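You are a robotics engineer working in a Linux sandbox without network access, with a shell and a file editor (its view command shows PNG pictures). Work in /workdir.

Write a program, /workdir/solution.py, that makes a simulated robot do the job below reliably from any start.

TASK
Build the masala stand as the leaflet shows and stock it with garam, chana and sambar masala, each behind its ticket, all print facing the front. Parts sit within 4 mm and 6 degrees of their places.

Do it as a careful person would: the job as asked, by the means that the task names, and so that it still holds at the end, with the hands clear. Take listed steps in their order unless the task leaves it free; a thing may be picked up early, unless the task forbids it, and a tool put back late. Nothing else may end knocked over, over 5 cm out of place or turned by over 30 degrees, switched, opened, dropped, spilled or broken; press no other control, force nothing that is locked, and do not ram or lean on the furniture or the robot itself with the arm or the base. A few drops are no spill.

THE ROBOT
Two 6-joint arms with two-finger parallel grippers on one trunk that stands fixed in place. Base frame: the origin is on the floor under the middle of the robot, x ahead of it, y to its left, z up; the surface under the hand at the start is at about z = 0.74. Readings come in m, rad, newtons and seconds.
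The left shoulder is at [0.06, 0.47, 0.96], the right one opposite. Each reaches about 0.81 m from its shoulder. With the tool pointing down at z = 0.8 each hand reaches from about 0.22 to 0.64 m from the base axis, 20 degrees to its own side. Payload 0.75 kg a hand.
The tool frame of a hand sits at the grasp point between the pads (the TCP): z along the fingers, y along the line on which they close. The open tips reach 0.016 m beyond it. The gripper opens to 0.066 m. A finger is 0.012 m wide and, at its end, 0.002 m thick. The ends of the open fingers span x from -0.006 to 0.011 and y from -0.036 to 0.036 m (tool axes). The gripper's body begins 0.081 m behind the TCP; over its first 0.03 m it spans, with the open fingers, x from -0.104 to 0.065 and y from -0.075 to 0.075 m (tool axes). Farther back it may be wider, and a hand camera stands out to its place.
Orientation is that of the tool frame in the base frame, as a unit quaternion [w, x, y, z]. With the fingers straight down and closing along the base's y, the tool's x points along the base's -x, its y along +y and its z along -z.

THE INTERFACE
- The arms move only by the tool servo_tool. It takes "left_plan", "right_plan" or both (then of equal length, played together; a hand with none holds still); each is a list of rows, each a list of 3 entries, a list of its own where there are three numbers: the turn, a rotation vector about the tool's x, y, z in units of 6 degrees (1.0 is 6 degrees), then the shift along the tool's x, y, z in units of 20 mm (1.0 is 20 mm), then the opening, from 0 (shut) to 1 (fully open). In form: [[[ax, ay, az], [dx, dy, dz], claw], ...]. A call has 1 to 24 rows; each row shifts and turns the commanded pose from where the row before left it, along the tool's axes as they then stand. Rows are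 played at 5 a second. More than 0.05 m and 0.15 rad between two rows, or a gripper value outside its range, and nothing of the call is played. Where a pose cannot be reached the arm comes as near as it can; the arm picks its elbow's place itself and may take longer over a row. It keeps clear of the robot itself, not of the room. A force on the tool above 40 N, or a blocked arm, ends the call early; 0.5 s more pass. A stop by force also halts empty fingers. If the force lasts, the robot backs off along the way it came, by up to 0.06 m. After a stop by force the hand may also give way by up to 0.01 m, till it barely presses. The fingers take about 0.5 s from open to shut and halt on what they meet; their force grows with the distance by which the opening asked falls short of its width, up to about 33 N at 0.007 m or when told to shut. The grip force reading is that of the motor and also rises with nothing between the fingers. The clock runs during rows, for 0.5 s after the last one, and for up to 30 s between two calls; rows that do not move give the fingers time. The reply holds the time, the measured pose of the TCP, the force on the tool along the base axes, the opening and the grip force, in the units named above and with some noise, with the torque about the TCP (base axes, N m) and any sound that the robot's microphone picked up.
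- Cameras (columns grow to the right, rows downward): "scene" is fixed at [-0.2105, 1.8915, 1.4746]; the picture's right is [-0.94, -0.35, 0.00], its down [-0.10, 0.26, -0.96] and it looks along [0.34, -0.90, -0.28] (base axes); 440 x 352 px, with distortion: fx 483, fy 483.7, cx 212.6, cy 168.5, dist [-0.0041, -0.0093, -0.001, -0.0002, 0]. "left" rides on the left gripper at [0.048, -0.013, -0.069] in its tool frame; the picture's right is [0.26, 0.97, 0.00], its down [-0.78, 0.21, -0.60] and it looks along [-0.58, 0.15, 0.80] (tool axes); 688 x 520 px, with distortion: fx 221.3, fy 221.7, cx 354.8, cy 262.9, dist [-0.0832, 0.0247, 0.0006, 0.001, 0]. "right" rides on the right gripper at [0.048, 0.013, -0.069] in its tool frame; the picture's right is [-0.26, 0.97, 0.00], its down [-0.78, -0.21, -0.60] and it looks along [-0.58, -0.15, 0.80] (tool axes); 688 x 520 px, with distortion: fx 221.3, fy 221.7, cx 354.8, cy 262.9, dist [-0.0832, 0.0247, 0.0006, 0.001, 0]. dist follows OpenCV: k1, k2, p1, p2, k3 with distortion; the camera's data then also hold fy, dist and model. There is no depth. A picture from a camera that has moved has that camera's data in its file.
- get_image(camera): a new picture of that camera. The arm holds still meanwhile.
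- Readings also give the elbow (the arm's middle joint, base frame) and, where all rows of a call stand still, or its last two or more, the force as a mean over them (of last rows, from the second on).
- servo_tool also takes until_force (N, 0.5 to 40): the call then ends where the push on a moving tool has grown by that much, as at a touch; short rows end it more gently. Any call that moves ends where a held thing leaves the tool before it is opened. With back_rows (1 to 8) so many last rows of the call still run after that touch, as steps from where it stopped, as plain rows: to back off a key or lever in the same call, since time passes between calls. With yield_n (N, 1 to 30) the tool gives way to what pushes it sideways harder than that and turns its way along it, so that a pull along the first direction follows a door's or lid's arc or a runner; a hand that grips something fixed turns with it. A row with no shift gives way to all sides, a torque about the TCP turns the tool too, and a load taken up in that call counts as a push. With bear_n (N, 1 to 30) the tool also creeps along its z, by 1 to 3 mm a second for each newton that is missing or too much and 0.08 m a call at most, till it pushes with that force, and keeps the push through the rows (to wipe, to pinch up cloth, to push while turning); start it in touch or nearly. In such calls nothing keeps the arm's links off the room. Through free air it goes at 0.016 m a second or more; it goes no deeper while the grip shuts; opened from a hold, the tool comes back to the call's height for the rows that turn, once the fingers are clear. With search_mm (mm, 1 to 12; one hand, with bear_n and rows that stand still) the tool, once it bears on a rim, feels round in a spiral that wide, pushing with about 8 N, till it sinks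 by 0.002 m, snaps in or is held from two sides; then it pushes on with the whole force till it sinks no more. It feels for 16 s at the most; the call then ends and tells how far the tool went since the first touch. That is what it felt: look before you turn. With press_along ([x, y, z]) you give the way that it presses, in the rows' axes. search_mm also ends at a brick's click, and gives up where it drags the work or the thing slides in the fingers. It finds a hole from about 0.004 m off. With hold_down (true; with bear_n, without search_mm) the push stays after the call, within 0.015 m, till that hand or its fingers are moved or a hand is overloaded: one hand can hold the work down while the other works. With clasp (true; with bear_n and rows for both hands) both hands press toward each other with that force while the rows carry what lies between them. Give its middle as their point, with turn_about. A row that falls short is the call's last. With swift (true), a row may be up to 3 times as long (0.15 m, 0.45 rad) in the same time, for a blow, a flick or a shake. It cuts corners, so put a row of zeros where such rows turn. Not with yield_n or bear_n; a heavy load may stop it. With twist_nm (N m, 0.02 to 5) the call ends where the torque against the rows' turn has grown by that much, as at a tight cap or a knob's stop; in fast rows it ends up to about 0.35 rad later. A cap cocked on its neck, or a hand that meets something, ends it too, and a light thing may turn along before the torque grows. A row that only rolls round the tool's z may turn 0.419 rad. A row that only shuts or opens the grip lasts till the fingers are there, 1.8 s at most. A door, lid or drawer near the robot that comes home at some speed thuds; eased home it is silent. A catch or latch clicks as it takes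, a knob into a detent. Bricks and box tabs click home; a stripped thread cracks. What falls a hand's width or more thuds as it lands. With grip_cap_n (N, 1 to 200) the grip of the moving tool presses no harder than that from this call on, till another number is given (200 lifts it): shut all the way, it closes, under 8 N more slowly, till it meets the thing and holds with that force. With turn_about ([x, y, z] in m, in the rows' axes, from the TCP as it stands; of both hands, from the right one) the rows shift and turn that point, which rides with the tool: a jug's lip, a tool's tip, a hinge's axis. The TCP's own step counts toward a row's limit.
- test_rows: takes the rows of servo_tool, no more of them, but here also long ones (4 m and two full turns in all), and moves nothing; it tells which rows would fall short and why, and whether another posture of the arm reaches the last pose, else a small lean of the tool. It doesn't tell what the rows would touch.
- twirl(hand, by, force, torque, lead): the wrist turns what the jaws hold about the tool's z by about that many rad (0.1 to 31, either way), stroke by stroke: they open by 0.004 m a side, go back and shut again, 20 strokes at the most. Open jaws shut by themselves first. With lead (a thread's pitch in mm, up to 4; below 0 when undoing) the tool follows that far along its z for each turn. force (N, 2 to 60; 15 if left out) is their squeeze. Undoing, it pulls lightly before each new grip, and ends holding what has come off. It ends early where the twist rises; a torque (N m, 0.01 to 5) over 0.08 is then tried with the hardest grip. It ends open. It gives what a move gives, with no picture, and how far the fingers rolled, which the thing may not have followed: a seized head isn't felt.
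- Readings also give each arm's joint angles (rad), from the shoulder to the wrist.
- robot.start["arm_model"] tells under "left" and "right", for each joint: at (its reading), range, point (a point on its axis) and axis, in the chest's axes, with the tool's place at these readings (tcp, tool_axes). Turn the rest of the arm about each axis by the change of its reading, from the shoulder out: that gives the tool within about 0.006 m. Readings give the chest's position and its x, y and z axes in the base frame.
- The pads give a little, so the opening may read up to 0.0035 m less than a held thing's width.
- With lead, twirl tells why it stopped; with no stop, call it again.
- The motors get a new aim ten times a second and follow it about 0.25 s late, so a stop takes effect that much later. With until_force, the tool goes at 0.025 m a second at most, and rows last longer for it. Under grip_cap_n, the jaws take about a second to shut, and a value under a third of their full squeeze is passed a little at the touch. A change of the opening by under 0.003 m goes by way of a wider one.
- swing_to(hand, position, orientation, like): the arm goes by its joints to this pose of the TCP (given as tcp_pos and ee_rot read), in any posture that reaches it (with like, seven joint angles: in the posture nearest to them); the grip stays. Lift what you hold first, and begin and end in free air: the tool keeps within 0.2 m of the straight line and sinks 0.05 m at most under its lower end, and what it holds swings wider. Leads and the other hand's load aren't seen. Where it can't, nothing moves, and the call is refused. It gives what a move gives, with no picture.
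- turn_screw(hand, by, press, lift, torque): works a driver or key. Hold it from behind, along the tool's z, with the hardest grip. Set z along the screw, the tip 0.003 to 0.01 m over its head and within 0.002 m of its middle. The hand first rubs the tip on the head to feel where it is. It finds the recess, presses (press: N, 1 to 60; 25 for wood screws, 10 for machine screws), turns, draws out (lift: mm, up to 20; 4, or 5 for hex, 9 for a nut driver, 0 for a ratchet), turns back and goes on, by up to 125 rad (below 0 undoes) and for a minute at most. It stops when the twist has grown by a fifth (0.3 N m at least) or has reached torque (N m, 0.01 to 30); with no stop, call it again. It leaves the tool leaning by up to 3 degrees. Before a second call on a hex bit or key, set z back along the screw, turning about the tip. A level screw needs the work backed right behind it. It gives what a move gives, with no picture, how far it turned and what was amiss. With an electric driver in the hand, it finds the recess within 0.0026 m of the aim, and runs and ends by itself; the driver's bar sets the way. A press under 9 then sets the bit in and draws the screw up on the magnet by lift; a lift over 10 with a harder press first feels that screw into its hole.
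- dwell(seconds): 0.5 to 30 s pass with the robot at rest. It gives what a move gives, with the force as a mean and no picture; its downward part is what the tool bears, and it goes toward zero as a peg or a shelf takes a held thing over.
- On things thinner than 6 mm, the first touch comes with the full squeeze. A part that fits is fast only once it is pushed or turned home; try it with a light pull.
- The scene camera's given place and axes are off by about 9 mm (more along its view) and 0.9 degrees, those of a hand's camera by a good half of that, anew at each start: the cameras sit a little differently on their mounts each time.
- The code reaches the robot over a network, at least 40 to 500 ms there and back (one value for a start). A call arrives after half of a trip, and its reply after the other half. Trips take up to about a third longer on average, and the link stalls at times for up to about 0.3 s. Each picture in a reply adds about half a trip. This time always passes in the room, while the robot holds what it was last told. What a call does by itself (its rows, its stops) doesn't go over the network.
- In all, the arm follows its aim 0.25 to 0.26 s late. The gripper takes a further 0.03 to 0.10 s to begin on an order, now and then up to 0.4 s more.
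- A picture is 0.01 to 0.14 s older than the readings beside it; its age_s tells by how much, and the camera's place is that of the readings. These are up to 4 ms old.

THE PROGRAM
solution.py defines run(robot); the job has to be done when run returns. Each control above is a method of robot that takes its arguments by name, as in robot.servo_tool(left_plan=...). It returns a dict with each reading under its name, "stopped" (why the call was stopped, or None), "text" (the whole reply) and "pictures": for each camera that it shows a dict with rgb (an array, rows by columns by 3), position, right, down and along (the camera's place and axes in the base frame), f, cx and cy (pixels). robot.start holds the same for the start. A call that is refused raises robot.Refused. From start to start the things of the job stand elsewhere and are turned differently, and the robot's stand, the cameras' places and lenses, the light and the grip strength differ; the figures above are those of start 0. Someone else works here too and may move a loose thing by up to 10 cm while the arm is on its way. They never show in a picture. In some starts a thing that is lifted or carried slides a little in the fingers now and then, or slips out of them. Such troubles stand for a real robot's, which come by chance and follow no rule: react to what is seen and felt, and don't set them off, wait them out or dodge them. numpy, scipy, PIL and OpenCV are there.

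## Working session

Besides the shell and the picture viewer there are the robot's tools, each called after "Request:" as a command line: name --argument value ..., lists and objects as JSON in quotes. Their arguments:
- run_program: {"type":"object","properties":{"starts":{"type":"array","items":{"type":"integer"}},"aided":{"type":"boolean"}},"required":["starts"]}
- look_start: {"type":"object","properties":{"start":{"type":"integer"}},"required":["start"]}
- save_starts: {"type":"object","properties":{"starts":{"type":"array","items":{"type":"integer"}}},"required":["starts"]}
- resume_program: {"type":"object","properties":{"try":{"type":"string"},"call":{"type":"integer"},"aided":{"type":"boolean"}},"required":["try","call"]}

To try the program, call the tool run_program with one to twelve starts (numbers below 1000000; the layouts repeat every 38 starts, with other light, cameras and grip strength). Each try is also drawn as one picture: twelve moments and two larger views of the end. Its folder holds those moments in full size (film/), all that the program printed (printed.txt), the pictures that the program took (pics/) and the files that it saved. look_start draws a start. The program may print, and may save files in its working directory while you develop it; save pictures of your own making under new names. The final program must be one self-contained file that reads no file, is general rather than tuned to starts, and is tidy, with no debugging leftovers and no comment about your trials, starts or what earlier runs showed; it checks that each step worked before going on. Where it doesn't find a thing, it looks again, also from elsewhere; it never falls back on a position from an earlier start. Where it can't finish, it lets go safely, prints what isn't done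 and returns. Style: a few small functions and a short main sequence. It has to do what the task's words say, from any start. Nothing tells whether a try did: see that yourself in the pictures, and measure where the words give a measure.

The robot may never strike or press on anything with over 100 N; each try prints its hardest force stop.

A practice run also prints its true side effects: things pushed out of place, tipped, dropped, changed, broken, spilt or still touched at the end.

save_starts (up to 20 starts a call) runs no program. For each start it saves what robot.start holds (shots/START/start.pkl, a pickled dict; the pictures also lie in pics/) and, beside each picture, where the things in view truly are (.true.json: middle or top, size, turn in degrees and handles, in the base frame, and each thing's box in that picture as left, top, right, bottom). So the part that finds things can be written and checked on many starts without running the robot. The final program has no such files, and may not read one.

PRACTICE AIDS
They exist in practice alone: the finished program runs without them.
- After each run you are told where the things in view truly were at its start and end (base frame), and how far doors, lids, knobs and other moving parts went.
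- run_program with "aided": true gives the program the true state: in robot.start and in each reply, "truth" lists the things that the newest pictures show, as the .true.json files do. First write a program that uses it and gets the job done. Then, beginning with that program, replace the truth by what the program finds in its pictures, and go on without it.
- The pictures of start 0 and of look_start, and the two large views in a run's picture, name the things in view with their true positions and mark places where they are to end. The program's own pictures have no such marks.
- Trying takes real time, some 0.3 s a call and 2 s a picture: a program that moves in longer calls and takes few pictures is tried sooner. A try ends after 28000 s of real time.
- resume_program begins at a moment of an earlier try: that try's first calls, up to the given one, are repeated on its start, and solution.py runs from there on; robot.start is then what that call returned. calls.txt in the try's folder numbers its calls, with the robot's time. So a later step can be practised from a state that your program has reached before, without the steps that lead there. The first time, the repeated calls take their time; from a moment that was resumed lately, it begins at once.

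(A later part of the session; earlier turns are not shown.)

View /workdir/runs/038_start277/film.png

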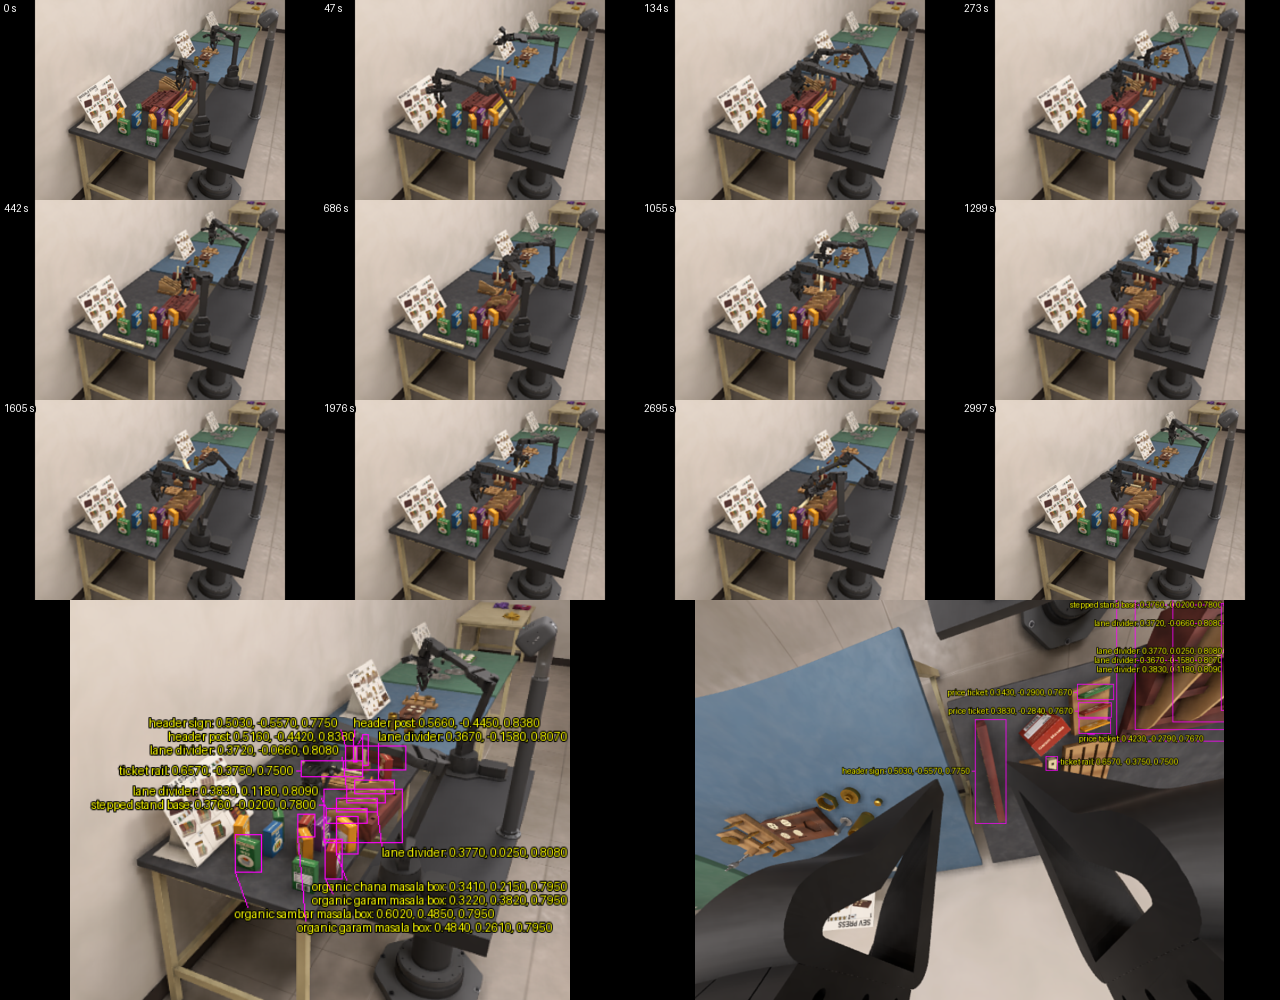

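View /workdir/runs/038_start285/film.png

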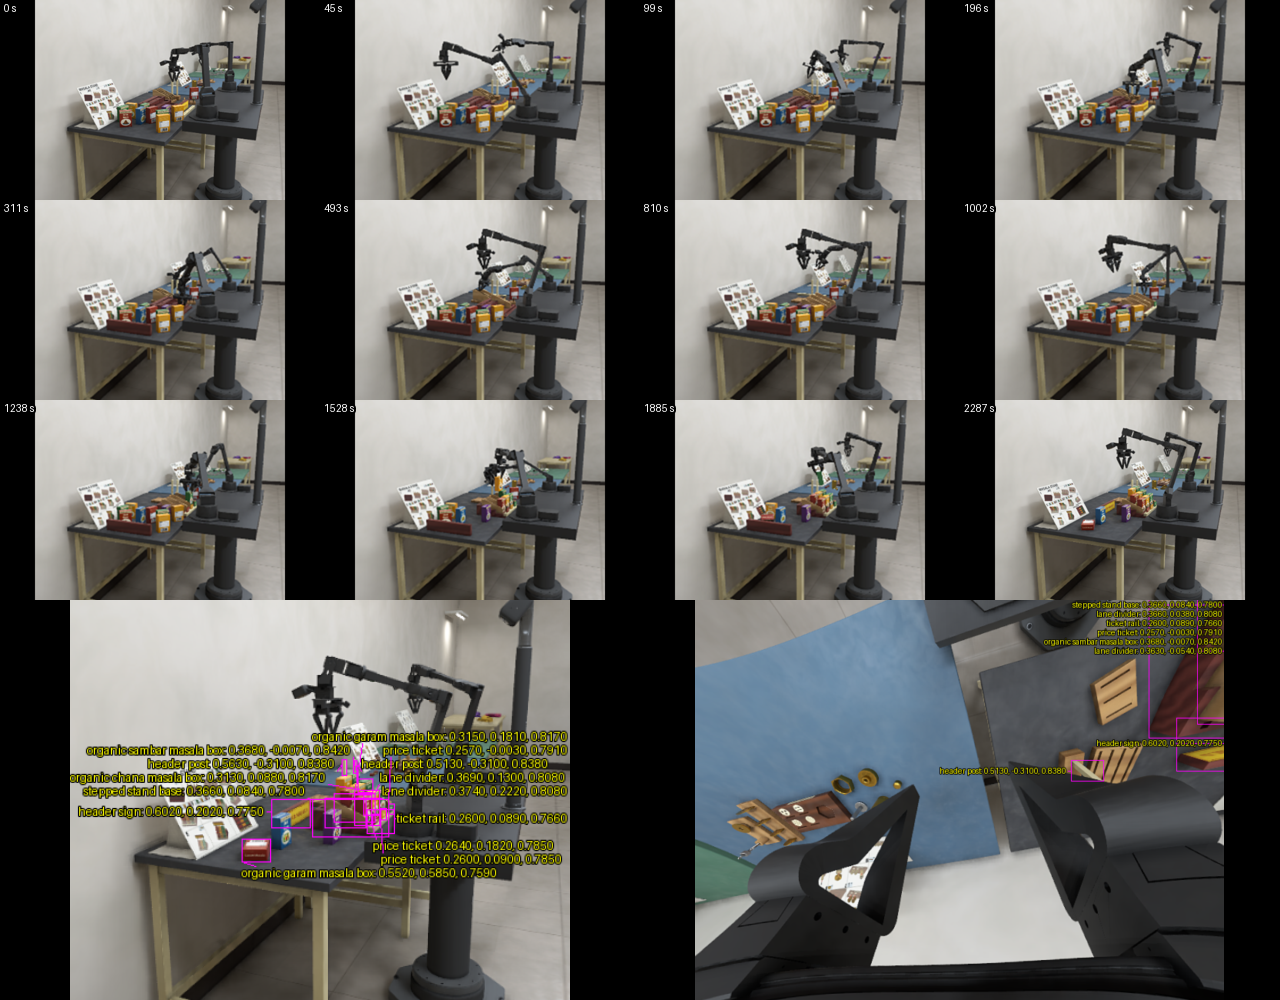

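```bash
cd /workdir; cat mont.py; cat > t85.py <<'E'
import sys,glob,os,json,cv2,numpy as np
run,lo,hi=sys.argv[1],float(sys.argv[2]),float(sys.argv[3]);step=int(sys.argv[4]) if len(sys.argv)>4 else 1
cols=int(sys.argv[5]) if len(sys.argv)>5 else 5;sc=float(sys.argv[6]) if len(sys.argv)>6 else .55
calls=[l.split() for l in open(f'runs/{run}/calls.txt')];G=[(int(c[0]),float(c[1])) for c in calls if c[3]=='get_image']
files=[f for f in sorted(glob.glob(f'runs/{run}/pics/*.png'),key=lambda f:int(os.path.basename(f).split('_')[0])) if '/000_' not in f]
assert len(G)==len(files),(len(G),len(files))
ims=[]
for (n,t),f in [x for x in zip(G,files) if lo<=x[0][1]<=hi][::step]:
    im=cv2.resize(cv2.imread(f)[::-1,::-1][130:],None,fx=sc,fy=sc,interpolation=cv2.INTER_AREA).copy()
    cv2.putText(im,f'{n} {t:.0f}s {os.path.basename(f)[:-4]}',(3,14),0,.5,(0,255,255),1);ims.append(im)
while len(ims)%cols: ims.append(ims[0]*0)
cv2.imwrite(sys.argv[7] if len(sys.argv)>7 else 'v/a.png',np.vstack([np.hstack(ims[i:i+cols]) for i in range(0,len(ims),cols)]));print(len(ims))
E
python t85.py 038_start277 930 1130 1 5 .55 v/a.png; python t85.py 038_start285 1900 2290 1 6 .45 v/b.png
```

```text
import sys,glob
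from PIL import Image,ImageDraw
def mont(files,out,cols=3,scale=1.0,rot=True,crop=None):
    ims=[]
    for f in files:
        im=Image.open(f).convert('RGB') if isinstance(f,str) else Image.fromarray(f)
        if rot: im=im.rotate(180)
        if crop: im=im.crop(crop)
        im=im.resize((int(im.width*scale),int(im.height*scale)),Image.LANCZOS)
        if isinstance(f,str): ImageDraw.Draw(im).text((3,3),f.split('/')[-1],fill=(0,255,255))
        ims.append(im)
    w,h=max(i.width for i in ims),max(i.height for i in ims);W=Image.new('RGB',(w*min(cols,len(ims)),h*((len(ims)+cols-1)//cols)))
    for i,im in enumerate(ims): W.paste(im,(i%cols*w,i//cols*h))
    W.save(out)
if __name__=='__main__':
    mont(sys.argv[3:],"/workdir/v/a.png",int(sys.argv[1]),float(sys.argv[2]),rot=not sys.argv[3].endswith("jpg"))
25
60
```

View /workdir/v/a.png

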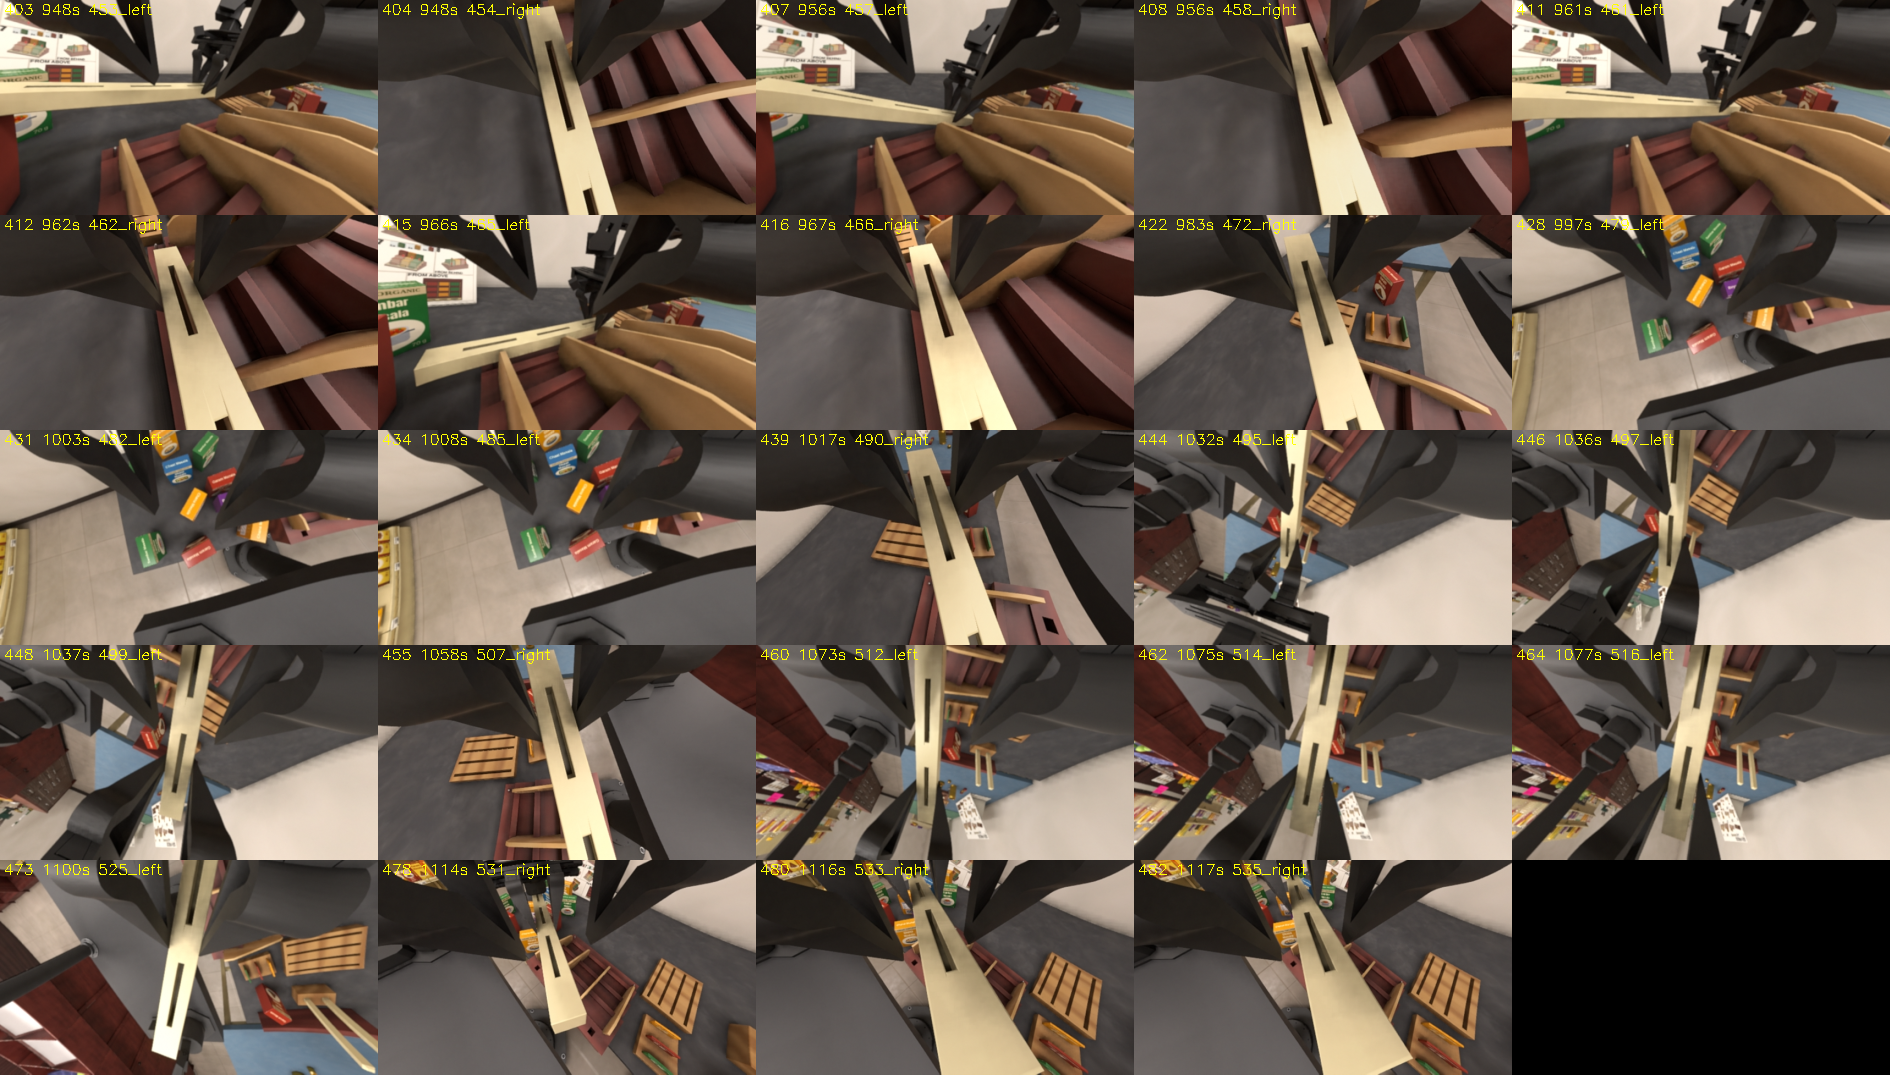

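View /workdir/v/b.png

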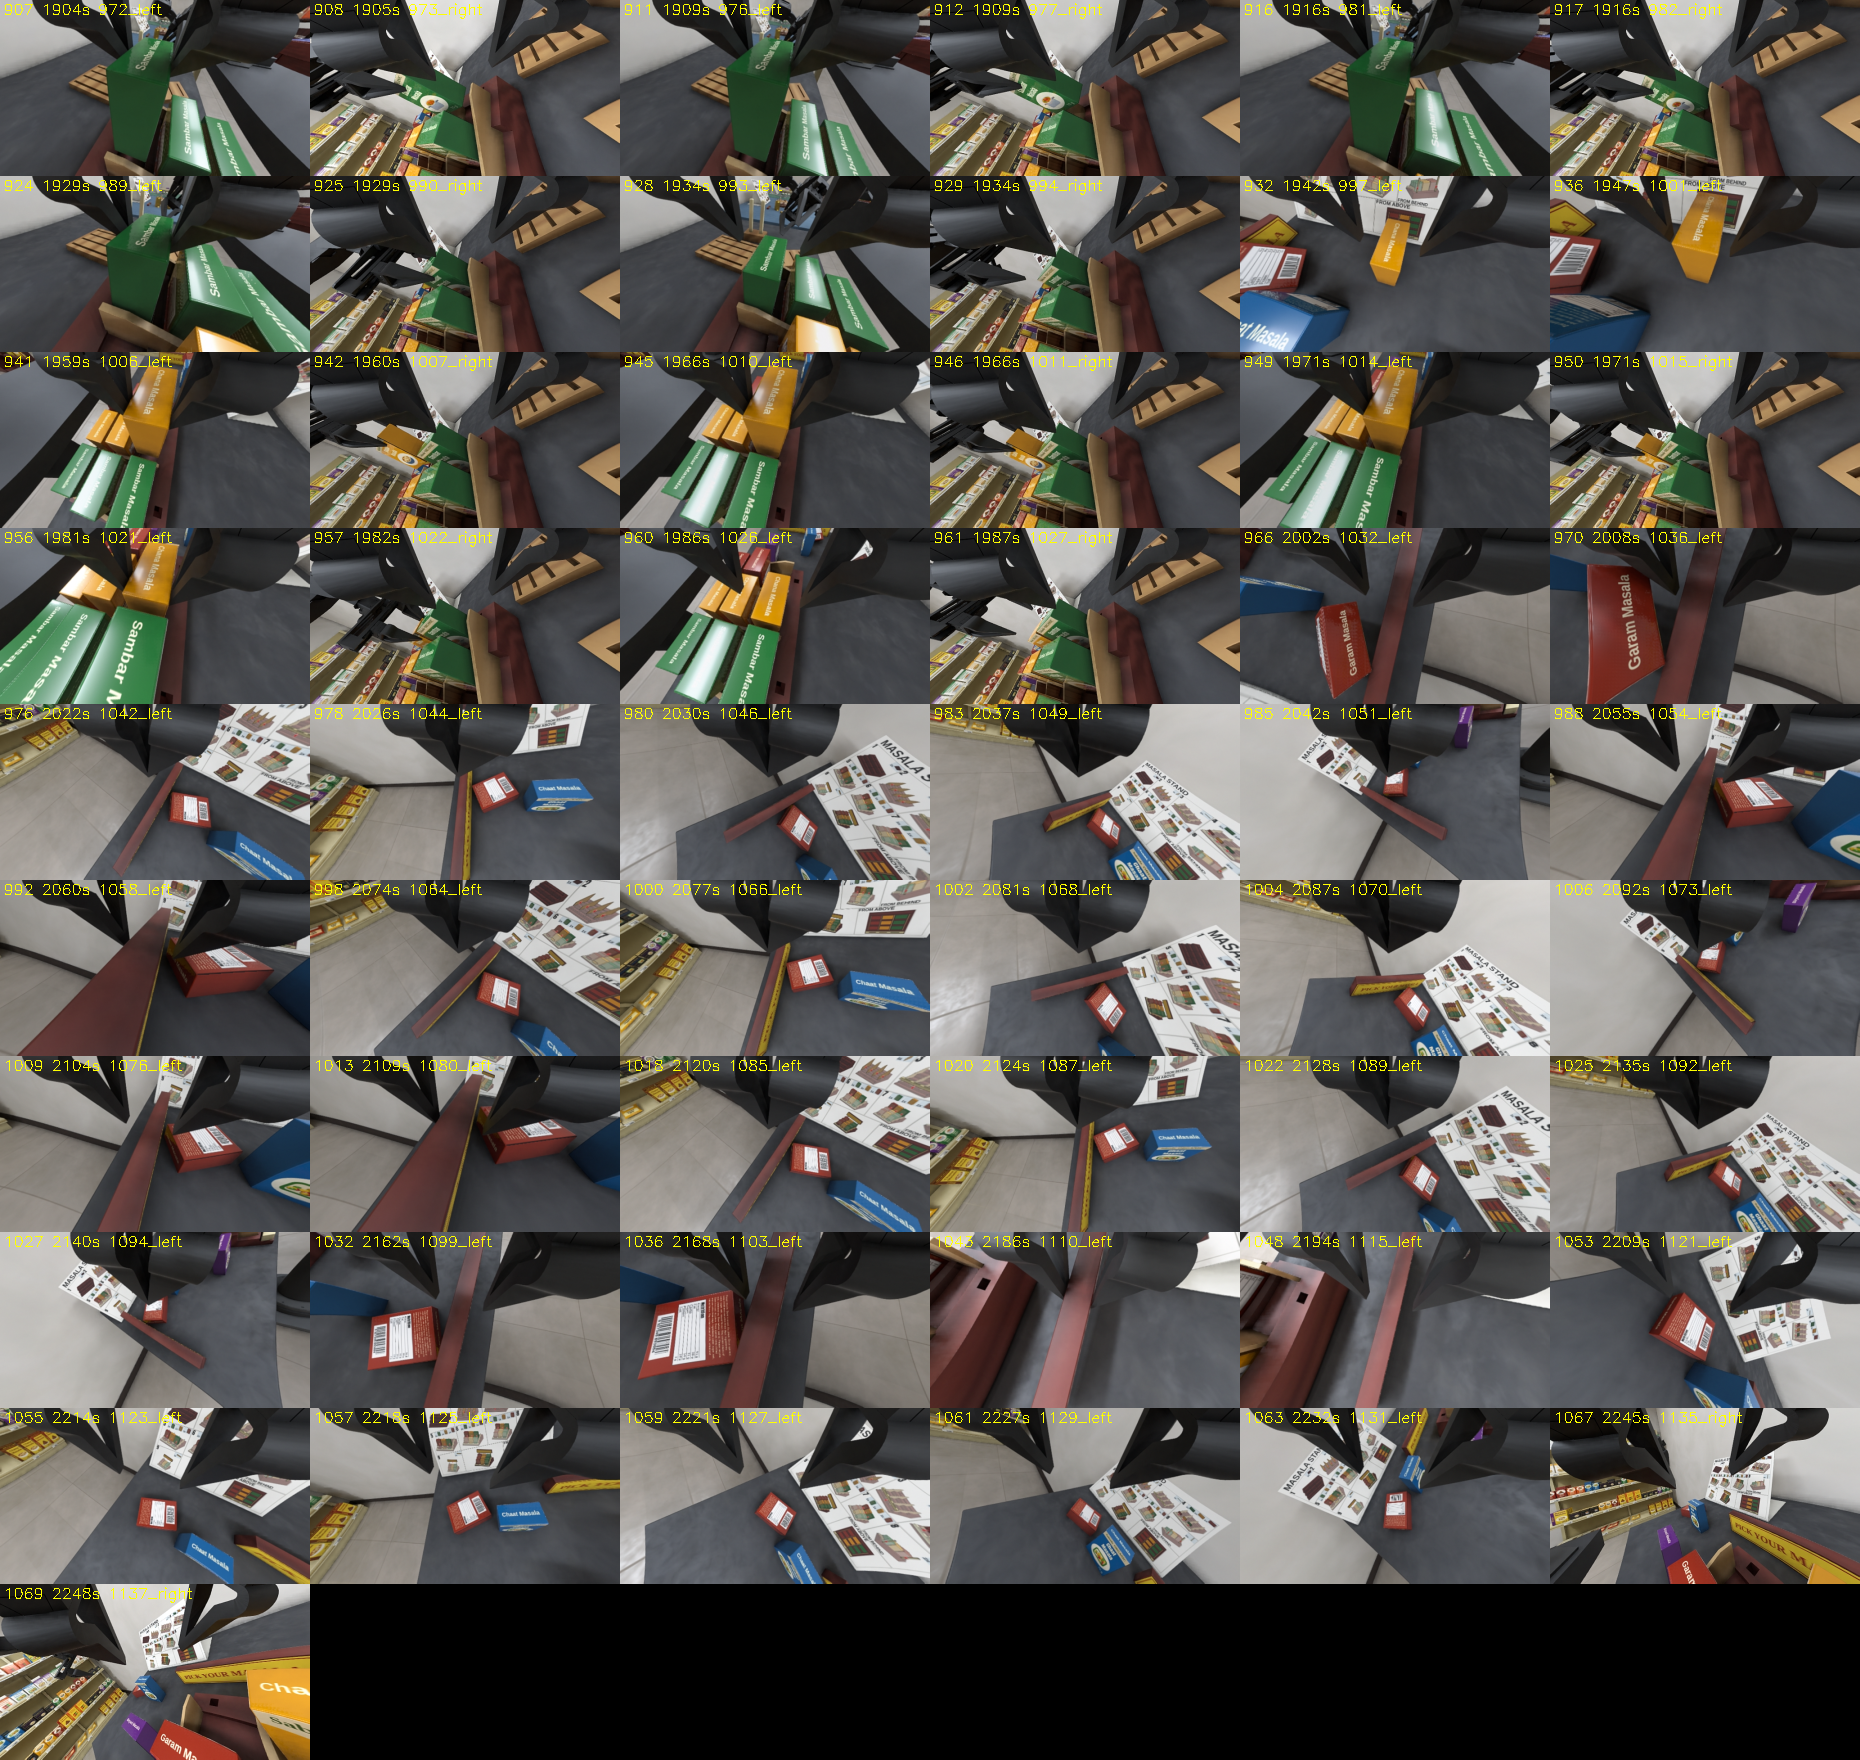

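```bash
cd /workdir; python t85.py 038_start277 835 950 1 4 .7 v/a.png; sed -n '962,996p' runs/038_start285/calls.txt | tr '\n' ';'; echo; sed -n '368,404p' runs/038_start277/calls.txt | tr '\n' ';'; cd runs/038_start285/pics; python /workdir/mont.py 3 0.9 1032_left.png 1036_left.png 1044_left.png 1054_left.png 1058_left.png 1080_left.png 1099_left.png 1103_left.png 1110_left.png; cd /workdir; cp v/a.png v/b.png; python t85.py 038_start277 835 950 1 4 .7 v/a.png
```

```text
12
962 1989.8 s servo_tool;963 1995.4 s servo_tool;964 2000.9 s servo_tool;965 2002.1 s servo_tool;966 2002.3 s get_image;967 2004.4 s servo_tool;968 2005.6 s servo_tool;969 2007.4 s servo_tool;970 2007.6 s get_image;971 2009.5 s servo_tool;972 2011.9 s servo_tool;973 2013.9 s servo_tool;974 2019.5 s servo_tool;975 2021.8 s servo_tool;976 2022.1 s get_image;977 2025.6 s servo_tool;978 2025.8 s get_image;979 2029.5 s servo_tool;980 2029.7 s get_image;981 2035.4 s servo_tool;982 2036.4 s servo_tool;983 2036.6 s get_image;984 2041.7 s servo_tool;985 2042.0 s get_image;986 2050.3 s servo_tool;987 2054.7 s servo_tool;988 2054.9 s get_image;989 2057.1 s servo_tool;990 2058.5 s servo_tool;991 2060.2 s servo_tool;992 2060.4 s get_image;993 2061.9 s servo_tool;994 2063.5 s servo_tool;995 2066.0 s servo_tool;996 2067.9 s servo_tool;
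368 855.3 s servo_tool;369 861.0 s servo_tool;370 866.6 s servo_tool;371 868.2 s servo_tool;372 868.4 s get_image;373 870.6 s servo_tool;374 872.1 s servo_tool;375 873.9 s servo_tool;376 874.2 s get_image;377 876.2 s servo_tool;378 878.5 s servo_tool;379 885.1 s servo_tool;380 887.7 s servo_tool;381 893.3 s servo_tool;382 897.3 s servo_tool;383 897.6 s get_image;384 899.6 s servo_tool;385 905.3 s servo_tool;386 907.6 s servo_tool;387 908.9 s servo_tool;388 909.2 s get_image;389 911.3 s servo_tool;390 911.6 s get_image;391 912.9 s servo_tool;392 913.2 s get_image;393 914.7 s servo_tool;394 916.3 s servo_tool;395 917.9 s servo_tool;396 919.3 s servo_tool;397 921.3 s servo_tool;398 927.7 s servo_tool;399 933.2 s servo_tool;400 938.5 s servo_tool;401 944.2 s servo_tool;402 947.6 s servo_tool;403 947.9 s get_image;404 948.3 s get_image;12
```

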